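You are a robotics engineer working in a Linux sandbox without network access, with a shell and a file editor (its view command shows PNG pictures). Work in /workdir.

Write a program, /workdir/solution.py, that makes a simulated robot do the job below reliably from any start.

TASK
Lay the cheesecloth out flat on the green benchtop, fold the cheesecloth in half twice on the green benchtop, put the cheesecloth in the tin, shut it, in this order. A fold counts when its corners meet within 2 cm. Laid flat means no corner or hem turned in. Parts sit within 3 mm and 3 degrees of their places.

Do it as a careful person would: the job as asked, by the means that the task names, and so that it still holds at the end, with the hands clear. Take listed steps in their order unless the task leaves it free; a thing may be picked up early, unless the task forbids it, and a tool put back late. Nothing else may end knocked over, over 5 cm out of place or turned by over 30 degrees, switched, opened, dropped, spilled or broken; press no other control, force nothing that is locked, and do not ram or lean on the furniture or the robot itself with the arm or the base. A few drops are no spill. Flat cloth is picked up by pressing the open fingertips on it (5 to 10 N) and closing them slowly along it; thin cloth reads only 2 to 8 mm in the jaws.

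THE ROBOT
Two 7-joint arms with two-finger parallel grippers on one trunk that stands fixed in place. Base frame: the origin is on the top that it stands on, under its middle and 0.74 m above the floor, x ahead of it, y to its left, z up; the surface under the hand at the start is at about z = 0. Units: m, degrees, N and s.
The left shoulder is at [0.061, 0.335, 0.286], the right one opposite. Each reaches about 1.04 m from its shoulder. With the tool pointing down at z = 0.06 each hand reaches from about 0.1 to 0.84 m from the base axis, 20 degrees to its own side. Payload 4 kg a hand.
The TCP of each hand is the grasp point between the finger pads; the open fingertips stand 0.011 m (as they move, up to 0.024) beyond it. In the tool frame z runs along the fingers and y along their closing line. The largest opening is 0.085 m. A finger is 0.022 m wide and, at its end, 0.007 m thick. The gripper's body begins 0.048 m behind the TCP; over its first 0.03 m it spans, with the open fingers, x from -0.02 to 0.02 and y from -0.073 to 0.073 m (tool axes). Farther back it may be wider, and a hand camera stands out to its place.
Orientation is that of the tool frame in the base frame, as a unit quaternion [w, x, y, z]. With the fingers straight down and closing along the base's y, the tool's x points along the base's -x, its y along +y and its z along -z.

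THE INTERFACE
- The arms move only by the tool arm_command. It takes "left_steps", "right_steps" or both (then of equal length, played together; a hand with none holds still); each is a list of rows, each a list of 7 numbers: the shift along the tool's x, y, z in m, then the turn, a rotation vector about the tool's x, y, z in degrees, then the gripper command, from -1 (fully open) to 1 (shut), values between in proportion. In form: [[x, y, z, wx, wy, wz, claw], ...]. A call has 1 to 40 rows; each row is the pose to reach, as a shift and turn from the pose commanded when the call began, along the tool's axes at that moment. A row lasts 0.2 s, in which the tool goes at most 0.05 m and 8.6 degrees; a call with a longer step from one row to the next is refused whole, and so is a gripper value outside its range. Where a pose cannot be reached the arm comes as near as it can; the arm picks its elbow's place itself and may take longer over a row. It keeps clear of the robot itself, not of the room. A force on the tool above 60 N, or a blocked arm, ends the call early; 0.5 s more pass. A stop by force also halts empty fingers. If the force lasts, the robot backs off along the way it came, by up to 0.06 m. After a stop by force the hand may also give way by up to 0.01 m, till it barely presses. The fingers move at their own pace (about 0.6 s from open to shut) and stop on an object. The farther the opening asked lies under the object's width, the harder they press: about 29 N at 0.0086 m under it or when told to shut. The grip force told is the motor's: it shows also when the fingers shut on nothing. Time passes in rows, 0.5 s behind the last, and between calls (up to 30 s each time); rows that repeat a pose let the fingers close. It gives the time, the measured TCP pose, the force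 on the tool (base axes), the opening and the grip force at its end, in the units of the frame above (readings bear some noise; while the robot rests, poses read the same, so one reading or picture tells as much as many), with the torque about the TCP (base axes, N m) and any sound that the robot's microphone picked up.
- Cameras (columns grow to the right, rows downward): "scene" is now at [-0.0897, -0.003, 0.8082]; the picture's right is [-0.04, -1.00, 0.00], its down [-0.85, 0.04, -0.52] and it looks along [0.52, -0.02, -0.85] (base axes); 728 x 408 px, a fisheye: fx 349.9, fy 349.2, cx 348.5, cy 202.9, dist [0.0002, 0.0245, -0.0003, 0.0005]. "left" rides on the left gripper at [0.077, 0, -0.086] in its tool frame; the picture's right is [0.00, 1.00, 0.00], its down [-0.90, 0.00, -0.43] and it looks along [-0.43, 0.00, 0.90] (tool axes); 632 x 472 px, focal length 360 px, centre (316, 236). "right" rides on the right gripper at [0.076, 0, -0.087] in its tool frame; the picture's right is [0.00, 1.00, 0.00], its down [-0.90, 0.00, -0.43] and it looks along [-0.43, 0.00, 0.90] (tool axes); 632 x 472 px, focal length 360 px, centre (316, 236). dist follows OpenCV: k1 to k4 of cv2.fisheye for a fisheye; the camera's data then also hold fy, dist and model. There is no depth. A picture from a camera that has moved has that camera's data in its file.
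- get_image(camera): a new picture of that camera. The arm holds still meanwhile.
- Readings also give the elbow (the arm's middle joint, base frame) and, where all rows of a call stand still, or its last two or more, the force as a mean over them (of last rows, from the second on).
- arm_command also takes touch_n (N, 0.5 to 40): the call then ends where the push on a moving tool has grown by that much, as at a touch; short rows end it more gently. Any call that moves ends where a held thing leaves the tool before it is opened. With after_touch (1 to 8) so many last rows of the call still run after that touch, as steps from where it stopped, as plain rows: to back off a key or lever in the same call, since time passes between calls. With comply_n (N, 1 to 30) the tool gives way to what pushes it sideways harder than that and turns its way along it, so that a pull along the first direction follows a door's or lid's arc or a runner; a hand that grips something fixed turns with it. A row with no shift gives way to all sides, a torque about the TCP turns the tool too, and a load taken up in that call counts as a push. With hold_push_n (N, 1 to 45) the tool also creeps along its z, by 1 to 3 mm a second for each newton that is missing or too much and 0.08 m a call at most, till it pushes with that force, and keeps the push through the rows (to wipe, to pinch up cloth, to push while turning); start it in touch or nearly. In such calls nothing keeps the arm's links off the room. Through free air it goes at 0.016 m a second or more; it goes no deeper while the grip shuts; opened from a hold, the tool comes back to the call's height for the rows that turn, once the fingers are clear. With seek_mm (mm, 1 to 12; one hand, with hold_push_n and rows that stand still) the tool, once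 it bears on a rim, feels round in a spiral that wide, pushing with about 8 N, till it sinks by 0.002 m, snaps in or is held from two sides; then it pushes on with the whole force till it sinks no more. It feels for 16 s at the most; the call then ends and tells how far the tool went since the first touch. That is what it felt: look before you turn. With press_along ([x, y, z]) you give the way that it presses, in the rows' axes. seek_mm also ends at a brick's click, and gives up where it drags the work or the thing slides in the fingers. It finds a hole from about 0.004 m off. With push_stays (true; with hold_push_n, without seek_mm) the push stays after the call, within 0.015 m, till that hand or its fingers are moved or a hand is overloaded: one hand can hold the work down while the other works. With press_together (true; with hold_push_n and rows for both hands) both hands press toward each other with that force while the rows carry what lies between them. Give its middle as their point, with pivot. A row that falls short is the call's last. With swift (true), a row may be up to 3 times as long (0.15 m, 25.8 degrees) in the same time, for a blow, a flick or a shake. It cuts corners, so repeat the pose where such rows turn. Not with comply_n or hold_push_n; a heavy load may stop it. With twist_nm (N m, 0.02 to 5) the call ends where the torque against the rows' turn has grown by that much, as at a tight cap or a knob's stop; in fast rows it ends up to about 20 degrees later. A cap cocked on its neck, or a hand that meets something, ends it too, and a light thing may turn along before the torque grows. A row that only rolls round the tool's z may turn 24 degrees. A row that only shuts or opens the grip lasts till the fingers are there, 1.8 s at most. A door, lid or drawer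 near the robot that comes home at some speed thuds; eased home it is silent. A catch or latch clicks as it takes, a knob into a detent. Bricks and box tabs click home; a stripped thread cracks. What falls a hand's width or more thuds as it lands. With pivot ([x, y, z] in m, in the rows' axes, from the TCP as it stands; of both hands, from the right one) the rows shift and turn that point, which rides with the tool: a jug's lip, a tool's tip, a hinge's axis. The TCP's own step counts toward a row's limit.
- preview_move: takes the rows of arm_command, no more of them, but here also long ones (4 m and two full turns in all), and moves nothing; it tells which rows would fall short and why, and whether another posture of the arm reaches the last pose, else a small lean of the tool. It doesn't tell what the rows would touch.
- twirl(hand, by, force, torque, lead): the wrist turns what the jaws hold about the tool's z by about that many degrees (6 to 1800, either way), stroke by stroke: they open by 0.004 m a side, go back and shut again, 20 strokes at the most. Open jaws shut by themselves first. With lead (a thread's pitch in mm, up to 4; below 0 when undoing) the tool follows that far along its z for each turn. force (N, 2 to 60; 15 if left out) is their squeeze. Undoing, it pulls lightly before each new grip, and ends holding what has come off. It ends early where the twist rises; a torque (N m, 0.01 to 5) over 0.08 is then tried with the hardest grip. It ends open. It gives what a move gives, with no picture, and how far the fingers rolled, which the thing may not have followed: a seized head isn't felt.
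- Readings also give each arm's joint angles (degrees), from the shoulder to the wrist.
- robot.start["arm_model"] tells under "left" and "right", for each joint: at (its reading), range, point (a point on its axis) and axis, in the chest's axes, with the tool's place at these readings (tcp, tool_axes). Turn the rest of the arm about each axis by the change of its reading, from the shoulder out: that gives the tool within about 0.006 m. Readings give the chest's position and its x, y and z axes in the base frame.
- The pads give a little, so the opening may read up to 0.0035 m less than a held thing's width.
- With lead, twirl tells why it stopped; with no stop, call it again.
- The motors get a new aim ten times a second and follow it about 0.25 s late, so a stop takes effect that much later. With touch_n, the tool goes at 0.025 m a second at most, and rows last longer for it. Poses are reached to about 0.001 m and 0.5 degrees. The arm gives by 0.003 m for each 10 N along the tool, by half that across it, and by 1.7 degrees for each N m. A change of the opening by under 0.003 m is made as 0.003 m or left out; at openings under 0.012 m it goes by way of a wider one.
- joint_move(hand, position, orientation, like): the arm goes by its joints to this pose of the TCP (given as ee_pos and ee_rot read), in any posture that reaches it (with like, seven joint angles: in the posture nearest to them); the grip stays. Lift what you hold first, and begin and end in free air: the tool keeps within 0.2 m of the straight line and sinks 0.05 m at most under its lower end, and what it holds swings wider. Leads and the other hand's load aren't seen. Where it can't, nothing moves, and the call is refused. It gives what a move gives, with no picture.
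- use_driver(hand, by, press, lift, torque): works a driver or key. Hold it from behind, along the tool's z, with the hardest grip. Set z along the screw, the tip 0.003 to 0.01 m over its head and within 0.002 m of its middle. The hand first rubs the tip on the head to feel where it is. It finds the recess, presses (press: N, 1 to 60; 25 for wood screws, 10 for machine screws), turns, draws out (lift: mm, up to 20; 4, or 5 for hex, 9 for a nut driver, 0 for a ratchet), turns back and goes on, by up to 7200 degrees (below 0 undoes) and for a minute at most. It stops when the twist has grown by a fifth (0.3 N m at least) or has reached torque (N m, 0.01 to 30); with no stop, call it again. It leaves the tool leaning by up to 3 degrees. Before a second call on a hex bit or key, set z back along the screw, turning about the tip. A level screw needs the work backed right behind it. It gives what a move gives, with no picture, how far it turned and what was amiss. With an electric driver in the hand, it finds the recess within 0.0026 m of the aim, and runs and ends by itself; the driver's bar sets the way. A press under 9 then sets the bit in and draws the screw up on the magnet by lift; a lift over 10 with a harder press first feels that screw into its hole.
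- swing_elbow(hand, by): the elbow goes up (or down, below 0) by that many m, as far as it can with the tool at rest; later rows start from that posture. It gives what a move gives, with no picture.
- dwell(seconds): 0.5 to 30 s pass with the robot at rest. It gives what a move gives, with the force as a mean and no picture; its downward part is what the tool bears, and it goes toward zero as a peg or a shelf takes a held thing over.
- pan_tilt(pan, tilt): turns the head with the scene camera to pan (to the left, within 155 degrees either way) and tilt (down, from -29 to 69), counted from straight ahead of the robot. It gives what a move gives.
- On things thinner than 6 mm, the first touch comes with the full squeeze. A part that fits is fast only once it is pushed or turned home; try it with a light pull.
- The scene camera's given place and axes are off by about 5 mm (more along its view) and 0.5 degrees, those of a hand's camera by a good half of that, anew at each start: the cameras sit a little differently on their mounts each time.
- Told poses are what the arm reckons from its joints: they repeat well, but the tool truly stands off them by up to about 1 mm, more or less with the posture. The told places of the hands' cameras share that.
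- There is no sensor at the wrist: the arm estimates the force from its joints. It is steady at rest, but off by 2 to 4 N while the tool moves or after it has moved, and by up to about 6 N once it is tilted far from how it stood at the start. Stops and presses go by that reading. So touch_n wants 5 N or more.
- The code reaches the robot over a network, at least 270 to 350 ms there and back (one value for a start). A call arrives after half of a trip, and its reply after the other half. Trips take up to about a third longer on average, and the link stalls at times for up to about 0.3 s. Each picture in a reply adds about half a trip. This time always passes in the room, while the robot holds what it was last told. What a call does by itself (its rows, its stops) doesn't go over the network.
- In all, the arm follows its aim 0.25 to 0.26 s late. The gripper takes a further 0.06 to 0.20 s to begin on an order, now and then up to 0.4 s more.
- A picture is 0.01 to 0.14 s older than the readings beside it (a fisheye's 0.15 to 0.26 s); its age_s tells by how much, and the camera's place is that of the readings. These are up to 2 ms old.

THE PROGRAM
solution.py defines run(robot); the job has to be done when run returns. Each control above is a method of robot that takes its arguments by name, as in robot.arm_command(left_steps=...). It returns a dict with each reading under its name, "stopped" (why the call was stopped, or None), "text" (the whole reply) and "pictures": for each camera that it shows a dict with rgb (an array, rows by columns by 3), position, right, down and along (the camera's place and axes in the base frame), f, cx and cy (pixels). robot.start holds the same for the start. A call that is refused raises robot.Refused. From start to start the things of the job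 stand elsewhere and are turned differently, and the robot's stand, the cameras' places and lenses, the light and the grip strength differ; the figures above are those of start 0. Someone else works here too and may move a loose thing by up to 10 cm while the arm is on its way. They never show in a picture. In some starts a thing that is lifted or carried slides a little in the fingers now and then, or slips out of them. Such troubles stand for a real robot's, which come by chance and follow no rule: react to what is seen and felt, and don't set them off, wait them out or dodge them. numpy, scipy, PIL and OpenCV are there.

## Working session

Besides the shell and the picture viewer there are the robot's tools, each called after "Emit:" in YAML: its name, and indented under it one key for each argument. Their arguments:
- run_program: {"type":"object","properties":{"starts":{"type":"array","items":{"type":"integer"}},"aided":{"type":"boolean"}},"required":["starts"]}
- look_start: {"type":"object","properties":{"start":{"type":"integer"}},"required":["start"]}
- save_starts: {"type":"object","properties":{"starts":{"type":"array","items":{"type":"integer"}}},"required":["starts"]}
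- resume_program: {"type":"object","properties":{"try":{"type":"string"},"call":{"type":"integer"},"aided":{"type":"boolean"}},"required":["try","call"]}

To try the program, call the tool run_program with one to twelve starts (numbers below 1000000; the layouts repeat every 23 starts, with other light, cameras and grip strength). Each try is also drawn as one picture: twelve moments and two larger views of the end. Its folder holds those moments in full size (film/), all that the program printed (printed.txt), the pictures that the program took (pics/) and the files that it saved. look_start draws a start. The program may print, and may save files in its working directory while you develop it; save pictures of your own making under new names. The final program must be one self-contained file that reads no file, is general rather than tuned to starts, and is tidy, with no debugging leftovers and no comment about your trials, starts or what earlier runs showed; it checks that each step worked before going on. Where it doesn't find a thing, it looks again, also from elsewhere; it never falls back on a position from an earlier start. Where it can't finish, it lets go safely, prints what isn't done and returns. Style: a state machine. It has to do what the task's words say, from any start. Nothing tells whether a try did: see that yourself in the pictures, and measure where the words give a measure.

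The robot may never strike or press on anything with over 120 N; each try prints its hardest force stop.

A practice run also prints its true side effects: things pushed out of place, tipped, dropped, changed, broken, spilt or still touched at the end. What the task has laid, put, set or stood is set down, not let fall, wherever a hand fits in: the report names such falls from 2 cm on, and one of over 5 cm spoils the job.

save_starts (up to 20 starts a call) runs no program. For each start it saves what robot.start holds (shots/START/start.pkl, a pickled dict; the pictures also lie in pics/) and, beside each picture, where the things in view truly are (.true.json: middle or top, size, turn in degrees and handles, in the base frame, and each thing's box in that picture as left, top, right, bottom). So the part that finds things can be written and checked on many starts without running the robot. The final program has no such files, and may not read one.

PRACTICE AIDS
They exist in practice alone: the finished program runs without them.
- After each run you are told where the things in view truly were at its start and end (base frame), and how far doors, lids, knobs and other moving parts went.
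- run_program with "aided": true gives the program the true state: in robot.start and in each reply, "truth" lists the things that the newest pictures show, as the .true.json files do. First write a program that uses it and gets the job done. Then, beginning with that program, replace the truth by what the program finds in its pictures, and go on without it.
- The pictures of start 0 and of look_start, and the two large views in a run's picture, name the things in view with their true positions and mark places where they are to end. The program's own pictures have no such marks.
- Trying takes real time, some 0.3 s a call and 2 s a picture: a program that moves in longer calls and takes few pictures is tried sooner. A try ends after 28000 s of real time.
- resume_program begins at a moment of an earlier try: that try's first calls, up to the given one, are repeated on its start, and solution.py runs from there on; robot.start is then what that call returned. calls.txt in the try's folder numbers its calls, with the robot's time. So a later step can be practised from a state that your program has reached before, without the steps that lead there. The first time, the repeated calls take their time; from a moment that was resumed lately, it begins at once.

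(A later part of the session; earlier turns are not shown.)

View /tmp/m.png

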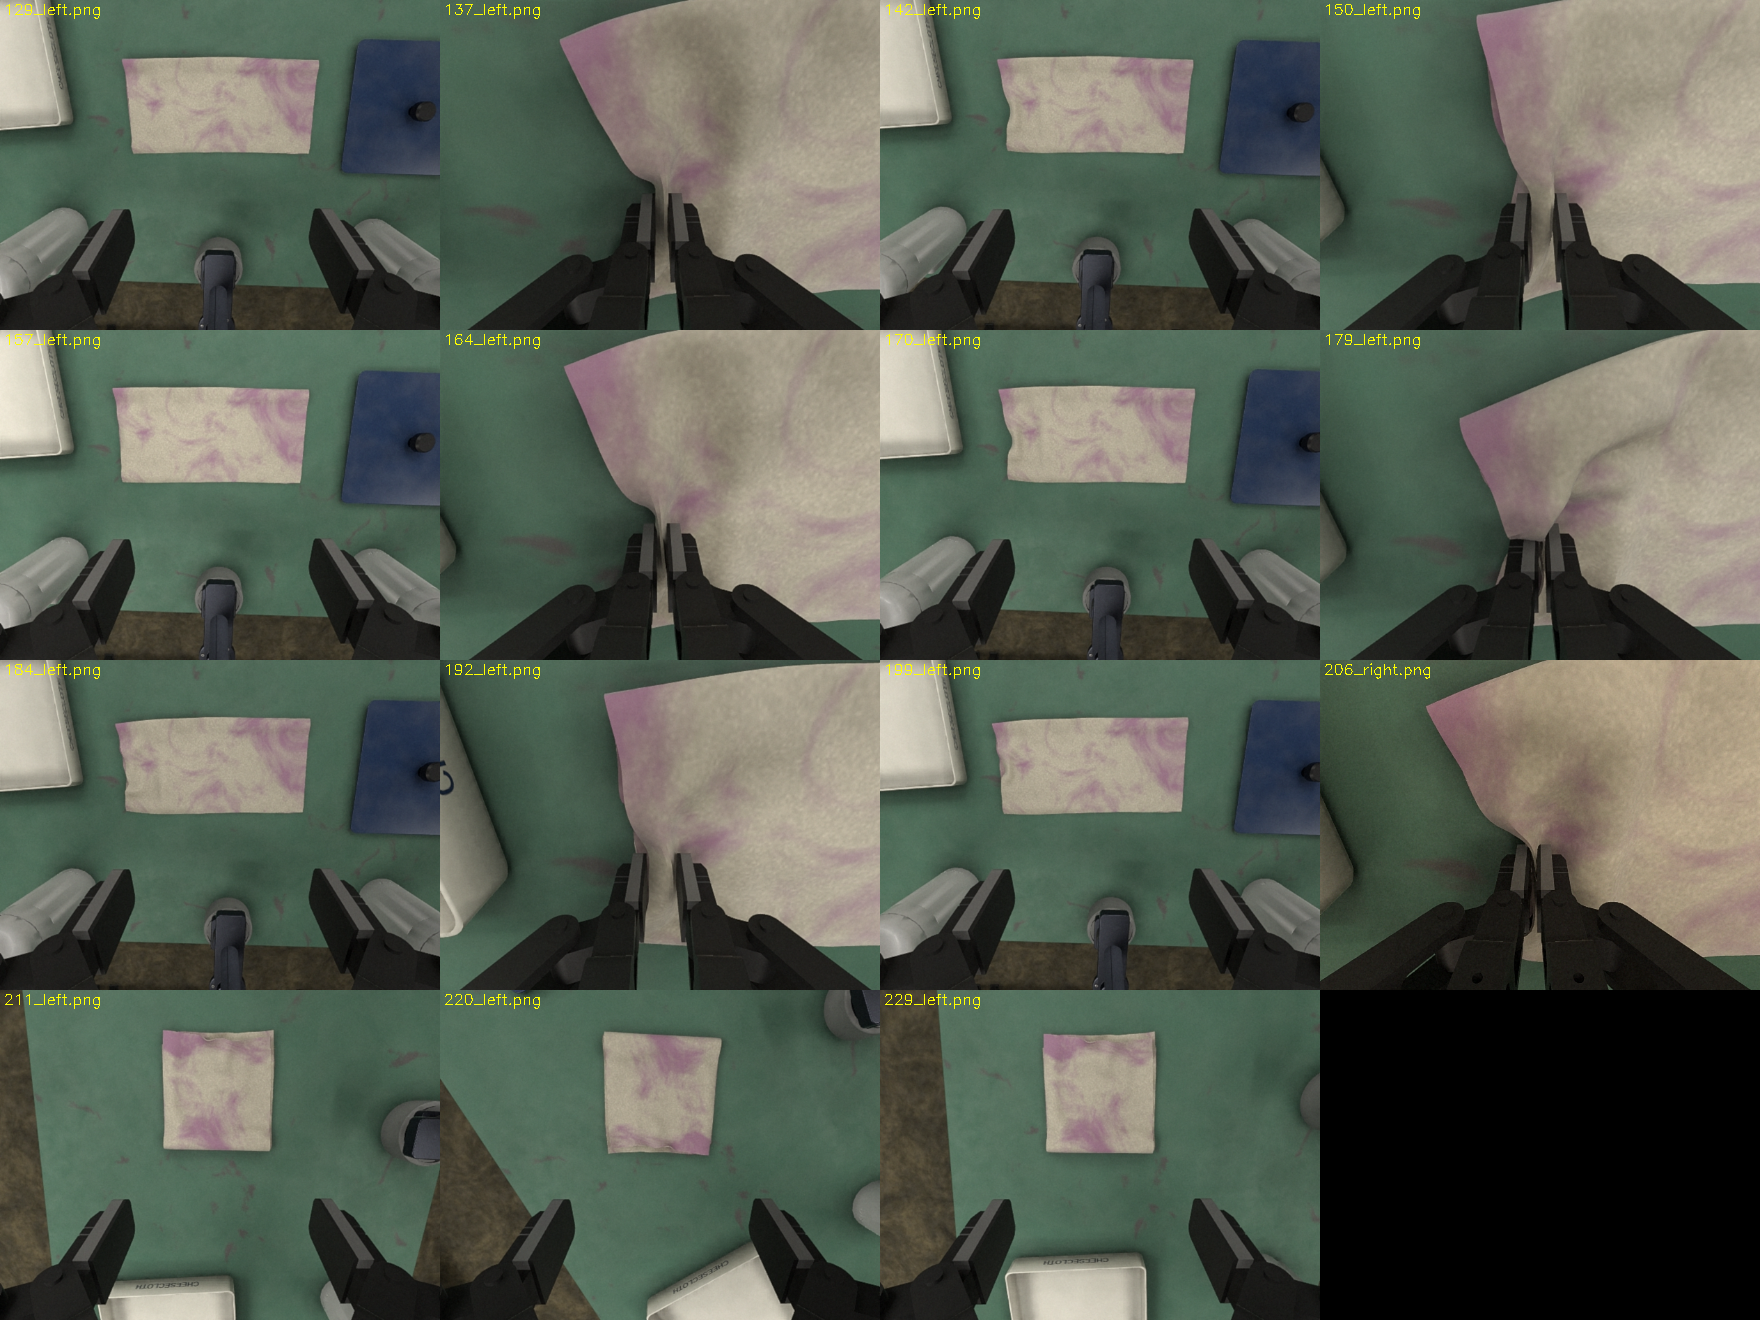

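```bash
cd /workdir; wc -l src/*.py; cat src/1_base.py
```

```text
  441 src/1_base.py
  514 src/2_see.py
  407 src/3_plan.py
  549 src/4_job.py
 1911 total
"""Lay the cheesecloth flat, fold it in half twice, put it in the tin and shut the tin.

The job is a state machine (class Job). Every state looks, acts, looks again and names the
next state from what it saw. Lengths are in metres and angles in degrees, in the base frame.
"""
import itertools
import math
import re
from collections import Counter
from contextlib import suppress
from dataclasses import dataclass, replace

import cv2
import numpy as np
from scipy.optimize import least_squares
from scipy.spatial.transform import Rotation

# The things
CLOTH = 0.35
TIN, TIN_RIM, TIN_FLOOR = 0.244, 0.045, 0.004
LID, LID_PLATE, LID_PLUG = 0.248, 0.011, 0.008
KNOB = 0.036

# The robot
HANDS = ("left", "right")
SIDE = {"left": 1.0, "right": -1.0}
SHOULDER = {hand: np.array([0.06, 0.33 * SIDE[hand], 0.286]) for hand in HANDS}
UPPER_ARM, FOREARM, HAND_LENGTH = 0.421, 0.314, 0.333
FINGERTIP = 0.024
WIDE = 0.085
CAMERA_MOUNT = np.array([0.077, 0.0, -0.086])
CAMERA_LEAN = 12.5
FINGER_ROW = 0.595
# Balls that cover a hand (tool axes, from the fingertips) and the fixed posts: x, y, z, radius
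HAND_BALLS = np.array([[0, 0.04, -0.08, 0.03], [0, -0.04, -0.08, 0.03], [0, 0, -0.14, 0.045],
                       [0.08, 0, -0.115, 0.03], [0, 0, -0.23, 0.05], [0, 0, -0.33, 0.055]])
POST_BALLS = np.array([[-0.11 * z, 0, z, 0.06] for z in np.arange(0, 0.7, 0.04)]
                      + [[*SHOULDER[hand][:2], z, 0.055] for hand in HANDS for z in np.arange(0, 0.33, 0.04)])


class Setback(Exception):
    """A step did not go as planned; the job looks again and carries on."""


class Lost(Setback):
    """A thing is not where it was last seen."""


class Stuck(Exception):
    """The job cannot be finished."""


# ---------------------------------------------------------------- plane geometry

def length(v):
    return float(np.linalg.norm(v))


def unit(v):
    return np.asarray(v, float) / (length(v) + 1e-12)


def heading(v):
    return math.degrees(math.atan2(v[1], v[0]))


def direction(angle):
    return np.array([math.cos(math.radians(angle)), math.sin(math.radians(angle))])


def leftward(v):
    return np.array([-v[1], v[0]])


def wrap(angle, period=360.0):
    return (angle + period / 2) % period - period / 2


def ramp(value, good, bad):
    """0 at or beyond the good value, 1 at the bad one, and more past it."""
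    return max(0.0, (value - good) / (bad - good))


def square(centre, yaw, size):
    return np.array([centre + direction(yaw + 45 + 90 * k) * size / math.sqrt(2) for k in range(4)])


def sides(polygon):
    return zip(polygon, np.roll(polygon, -1, axis=0))


def depth_inside(polygon, points):
    """How far the points lie inside a convex anticlockwise polygon; below 0 outside it."""
    return np.min([(np.asarray(points) - a) @ leftward(unit(b - a)) for a, b in sides(polygon)], axis=0)


def clearance(first, second):
    """The gap between two convex anticlockwise polygons; below 0 where they overlap."""
    return max(-((other - a) @ leftward(unit(b - a))).max()
               for one, other in ((first, second), (second, first)) for a, b in sides(one))


def anticlockwise(polygon):
    polygon = np.asarray(polygon, float)
    return polygon if cv2.contourArea(polygon.astype(np.float32), True) > 0 else polygon[::-1]


def bounding_rectangle(points):
    return anticlockwise(cv2.boxPoints(cv2.minAreaRect((np.asarray(points) * 1000).astype(np.float32))) / 1000)


@dataclass
class Box:
    """The tin or the lid: a square, with the height and the slope of its top."""
    centre: np.ndarray
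    yaw: float
    size: float
    z: float
    slope: tuple = (0.0, 0.0)

    def outline(self, margin=0.0):
        return square(self.centre, self.yaw, self.size + 2 * margin)

    def tilt(self):
        return math.degrees(math.atan(length(self.slope)))


# ---------------------------------------------------------------- poses and reach

@dataclass
class Pose:
    """Where the shut fingertips are, how the hand is turned, and how wide it is open.

    The fingers close across yaw and the camera looks toward it. The wrist leans toward
    the lean vector, by its length in degrees.
    """
    xy: np.ndarray
    z: float
    yaw: float
    gap: float
    lean: tuple = (0.0, 0.0)

    def but(self, **changes):
        return replace(self, **changes)

    def shifted(self, by, **changes):
        return replace(self, xy=self.xy + by, **changes)

    def axes(self):
        cos, sin = direction(self.yaw)
        tip_over = cv2.Rodrigues(np.radians([-self.lean[1], self.lean[0], 0.0]))[0]
        return tip_over @ np.array([[-cos, -sin, 0], [-sin, cos, 0], [0, 0, -1]])

    def tip(self):
        return np.array([*self.xy, self.z])

    def tcp(self):
        return self.tip() - FINGERTIP * self.axes()[:, 2]

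    def wrist(self):
        return self.tip() - HAND_LENGTH * self.axes()[:, 2]

    def balls(self):
        return np.column_stack([self.tip() + HAND_BALLS[:, :3] @ self.axes().T, HAND_BALLS[:, 3]])


def retreat(gap):
    """How far the fingertips draw back as they open."""
    return 0.013 * (gap / WIDE) ** 2.3


def between(start, end, share, pivot=None):
    """The pose at that share of the way: on a line, or on an arc round the pivot."""
    def mix(a, b):
        return np.asarray(a, float) * (1 - share) + np.asarray(b, float) * share
    xy = mix(start.xy, end.xy)
    if pivot is not None:
        a, b = start.xy - pivot, end.xy - pivot
        xy = pivot + mix(length(a), length(b)) * direction(mix(heading(a), heading(b)))
    return Pose(xy, float(mix(start.z, end.z)), float(mix(start.yaw, end.yaw)), end.gap, mix(start.lean, end.lean))


def easiest_yaw(hand, xy):
    """The yaw that puts the last joint in the middle of its range."""
    return heading(xy - SHOULDER[hand][:2]) - 180


def yaw_choices(hand, xy, yaw, period):
    """All yaws within the last joint's range that equal this one up to the period."""
    middle = easiest_yaw(hand, xy)
    first = middle - 170 + (yaw - middle + 170) % period
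    return list(np.arange(first, middle + 170, period))


def elbow_of(hand, wrist):
    """Where the elbow is when it stands as high as it can."""
    reach = wrist - SHOULDER[hand]
    span, radius = length(reach), length(reach[:2])
    cos = (UPPER_ARM ** 2 + span ** 2 - FOREARM ** 2) / (2 * UPPER_ARM * span)
    pitch = math.atan2(reach[2], radius) + math.acos(max(-1.0, min(1.0, cos)))
    return SHOULDER[hand] + UPPER_ARM * np.array([*(unit(reach[:2]) * math.cos(pitch)), math.sin(pitch)])


def angle_between(first, second):
    return math.degrees(math.acos(np.clip(unit(first) @ unit(second), -1, 1)))


def plain_posture(hand, pose):
    """The joint angles for a pose with the elbow up and the arm in one upright plane."""
    wrist = pose.wrist()
    elbow, out = elbow_of(hand, wrist), unit(wrist[:2] - SHOULDER[hand][:2])
    upper = elbow - SHOULDER[hand]
    return [-SIDE[hand] * heading(out), heading((upper[2], upper[:2] @ out)), 0.0, angle_between(upper, wrist - elbow),
            0.0, angle_between(wrist - elbow, pose.tip() - wrist), SIDE[hand] * float(easiest_yaw(hand, wrist[:2]) - pose.yaw)]


def limb_balls(*joints):
    return np.array([[*point, 0.05] for a, b in zip(joints, joints[1:]) for point in np.linspace(a, b, 10)])


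def ball_gap(first, second):
    apart = np.linalg.norm(first[:, None, :3] - second[None, :, :3], axis=2)
    return float((apart - first[:, None, 3] - second[None, :, 3]).min())


def strain(hand, pose):
    """How hard a pose is for the arm: 0 is easy, and over 1 is out of reach."""
    wrist = pose.wrist()
    reach = wrist - SHOULDER[hand]
    bend = angle_between(wrist - elbow_of(hand, wrist), pose.tip() - wrist)
    roll = abs(pose.yaw - easiest_yaw(hand, wrist[:2]))
    return max(ramp(length(reach), 0.275, 0.25), ramp(length(reach), 0.68, 0.725), ramp(length(reach[:2]), 0.22, 0.12),
               ramp(bend, 104, 115), ramp(roll, 135, 166), ramp(ball_gap(pose.balls(), POST_BALLS), 0.055, 0.02))


def arm_balls(hand, pose):
    return np.vstack([pose.balls(), limb_balls(SHOULDER[hand], elbow_of(hand, pose.wrist()), pose.wrist())])


def crowding(first, second):
    """How near the balls of two arms come to each other: 0 is well apart, and over 1 too near."""
    return ramp(ball_gap(first, second), 0.08, 0.035)


def total(costs):
    """The cost of several demands together; without end where one of them cannot be met."""
    return sum(cost ** 2 for cost in costs) if max(costs) < 1 else math.inf


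def eased(hand, pose, level_fingers=True):
    """The pose, leaned as far as helps the arm, and its cost. Level fingers keep equal height."""
    best = strain(hand, pose), pose
    way = direction(pose.yaw) if level_fingers else unit(pose.xy - SHOULDER[hand][:2])
    for angle in (5, -5, 10, -10, 15, -15, 20, -20):
        if best[0] <= abs(angle) * 0.015:
            break
        leaned = pose.but(lean=np.add(pose.lean, way * angle))
        cost = strain(hand, leaned) + abs(angle) * 0.015
        if cost < best[0]:
            best = cost, leaned
    return best


def eased_together(poses, stiffness):
    """The poses of one hand or both, leaned with level fingers as far as helps the arms, and the cost of it all.

    The stiffness is the cost of a degree of lean.
    """
    choices = []
    for hand, pose in poses.items():
        leaned = [(angle, pose.but(lean=np.add(pose.lean, direction(pose.yaw) * angle))) for angle in range(-24, 25, 6)]
        rated = [(strain(hand, each) + abs(angle) * stiffness, each) for angle, each in leaned]
        choices.append([(cost, arm_balls(hand, each), each) for cost, each in rated if cost < 1])
    options = []
    for choice in itertools.product(*choices):
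        costs, balls, leaned = zip(*choice)
        options.append((total([*costs, *(crowding(*pair) for pair in itertools.combinations(balls, 2))]), dict(zip(poses, leaned))))
    return min(options, key=lambda option: option[0], default=(math.inf, poses))


def easiest(hand, pose, period, level_fingers=True):
    """The eased pose with the best of the yaws that equal this one up to the period, and its cost."""
    return min((eased(hand, pose.but(yaw=yaw), level_fingers) for yaw in yaw_choices(hand, pose.xy, pose.yaw, period)),
               key=lambda option: option[0])


def viewpoint(hand, target, height, yaw=0.0, period=30.0):
    """The easiest pose from which the hand's camera looks straight down on the target, and its cost."""
    options = []
    for choice, lower in itertools.product(yaw_choices(hand, target, yaw, period), (0.0, 0.05, 0.1) if height > 0.3 else (0.0,)):
        pose = Pose(np.zeros(2), 0.0, choice, WIDE, direction(choice) * CAMERA_LEAN)
        camera = pose.tcp() + pose.axes() @ CAMERA_MOUNT
        pose = pose.but(xy=target - camera[:2], z=height - lower - camera[2])
        options.append((strain(hand, pose) + 6 * lower + abs(choice - easiest_yaw(hand, target)) / 1000, pose))
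    return min(options, key=lambda option: option[0])


def rest_pose(hand, swing=25):
    """Out of the way: swung to its own side by that angle."""
    xy = SHOULDER[hand][:2] + 0.38 * direction(swing * SIDE[hand])
    return Pose(xy, 0.22, easiest_yaw(hand, xy) - 0.6 * swing * SIDE[hand], WIDE)


# ---------------------------------------------------------------- motion

@dataclass
class Leg:
    """One stretch of a move: where the hands go, how far a row takes them, and its fewest rows."""
    poses: dict
    step: float = 0.04
    rows: int = 1
    arc: bool = False


class Arms:
    """Moves the hands and keeps their newest readings."""

    def __init__(self, robot):
        self.robot = robot
        self.gap = {hand: WIDE for hand in HANDS}
        self.take(robot.start)

    def take(self, reading):
        self.reading = reading
        self.pose = {hand: self.measured(hand) for hand in HANDS}

    def frame(self, hand):
        w, x, y, z = self.reading[hand + "_ee_rot"]
        return np.array(self.reading[hand + "_ee_pos"]), Rotation.from_quat([x, y, z, w]).as_matrix()

    def measured(self, hand):
        tcp, axes = self.frame(hand)
        tip = tcp + FINGERTIP * axes[:, 2]
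        lean = unit(-axes[:2, 2]) * math.degrees(math.acos(min(1.0, -axes[2, 2])))
        upright = cv2.Rodrigues(np.radians([lean[1], -lean[0], 0.0]))[0] @ axes
        expected = easiest_yaw(hand, tip[:2]) - SIDE[hand] * self.reading[hand + "_joint angles"][6]
        yaw = expected + wrap(heading(-upright[:2, 0]) - expected)
        return Pose(tip[:2], tip[2], yaw, self.gap[hand], lean)

    def opening(self, hand):
        return self.reading[hand + "_opening"]

    def balls(self, hand):
        pose = self.pose[hand]
        return np.vstack([pose.balls(), limb_balls(SHOULDER[hand], self.reading[hand + "_elbow"], pose.wrist())])

    def all(self, hands=HANDS, **changes):
        return {hand: self.pose[hand].but(**changes) for hand in hands}

    def send(self, path, **options):
        """Play up to 40 rows of poses in one call; returns why it stopped, if it did."""
        steps = {}
        for hand in path[0]:
            tcp, axes = self.frame(hand)
            steps[hand + "_steps"] = [
                [*map(float, axes.T @ (row[hand].tcp() - tcp)),
                 *map(float, Rotation.from_matrix(axes.T @ row[hand].axes()).as_rotvec(degrees=True)),
                 1 - 2 * min(row[hand].gap, WIDE) / WIDE] for row in path]
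        reading = self.robot.arm_command(**steps, **options)
        last = re.search(r"row (\d+)", reading["stopped"] or "")
        done = min(int(last.group(1)), len(path)) if last else len(path)
        self.gap.update({hand: pose.gap for hand, pose in path[done - 1].items()})
        self.take(reading)
        return done, reading["stopped"]

    def rows(self, legs):
        """The legs cut into rows, each with the number of its leg."""
        now = {hand: self.pose[hand] for leg in legs for hand in leg.poses}
        path = []
        for number, leg in enumerate(legs):
            goal = {**now, **leg.poses}
            pivot = {hand: SHOULDER[hand][:2] if leg.arc else None for hand in now}
            count = leg.rows
            for hand in leg.poses:
                way = [between(now[hand], goal[hand], k / 6, pivot[hand]).tcp() for k in range(7)]
                turn = abs(goal[hand].yaw - now[hand].yaw) + length(np.subtract(goal[hand].lean, now[hand].lean))
                far = 6 * np.linalg.norm(np.diff(way, axis=0), axis=1).max()
                count = max(count, math.ceil(far / leg.step - 0.05), math.ceil(turn / 8))
            path += [(number, {hand: between(now[hand], goal[hand], k / count, pivot[hand]) for hand in now})
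                     for k in range(1, count + 1)]
            now = goal
        return path

    def move(self, *legs, touch=None, watch=False, within=0.02):
        """Follow the legs. Returns False where a touch, or with watch a lost load, ended it early."""
        legs = [leg if isinstance(leg, Leg) else Leg(leg) for leg in legs]
        goal = {hand: pose for leg in legs for hand, pose in leg.poses.items()}
        path, hitches = self.rows(legs), 0
        while path:
            done, stopped = self.send([row for _, row in path[:40]], **({"touch_n": touch} if touch else {}))
            lost = bool(stopped) and "left the tool" in stopped
            if stopped and (watch if lost else touch):
                return False
            hitches += bool(stopped)
            if hitches > 3 or (stopped and not lost):
                raise Setback("a move was stopped: " + stopped)
            number, row = path[done - 1]
            path = path[done:]
            if stopped or (path and any(length(row[hand].tip() - self.pose[hand].tip()) > 0.004 for hand in row)):
                hitches += not stopped
                legs = legs[path[0][0] if path else number:]
                path = self.rows(legs)
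        for hand, pose in goal.items():
            if not self.reached(hand, pose, within):
                raise Setback(f"the {hand} hand fell short of its pose")
        return True

    def reached(self, hand, pose, within=0.02):
        return length(pose.tip() - self.pose[hand].tip()) < within and abs(pose.yaw - self.pose[hand].yaw) < 10

    def twisted(self, hand):
        """Whether the arm has strayed from its plain posture, where joints run into their stops."""
        plain = plain_posture(hand, self.pose[hand])
        return abs(self.reading[hand + "_joint angles"][0] - plain[0]) > 30

    def go_by_joints(self, hand, pose):
        x, y, z, w = map(float, Rotation.from_matrix(pose.axes()).as_quat())
        self.take(self.robot.joint_move(hand=hand, position=list(map(float, pose.tcp())), orientation=[w, x, y, z],
                                        like=plain_posture(hand, pose)))

    def travel(self, poses, height=0.13):
        """Go up, across and down to these poses. An arm that is twisted or held up goes by its joints."""
        up = {hand: self.pose[hand].but(z=max(self.pose[hand].z, height)) for hand in poses}
        over = {hand: pose.but(z=max(pose.z, height)) for hand, pose in poses.items()}
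        direct = {hand: pose for hand, pose in over.items() if not self.twisted(hand)}
        if not all(self.reached(hand, pose, 0.005) for hand, pose in over.items()):
            with suppress(Setback):
                self.move(up, Leg({**up, **direct}, step=0.045, arc=True))
        for hand in list(poses) * 2:
            if self.twisted(hand) or not self.reached(hand, over[hand]):
                with suppress(self.robot.Refused):
                    self.go_by_joints(hand, over[hand])
        for hand, pose in over.items():
            if not self.reached(hand, pose, 0.05):
                raise Setback(f"the {hand} arm found no way to its pose")
        if any(pose.z < height or pose.gap != self.gap[hand] for hand, pose in poses.items()):
            self.move(Leg(poses, rows=2), within=0.05)

    def lift(self, hands, by):
        """Straight up; this also takes the give of a press out of the arms."""
        self.move({hand: self.pose[hand].but(z=self.pose[hand].z + by) for hand in hands}, within=1.0)
```

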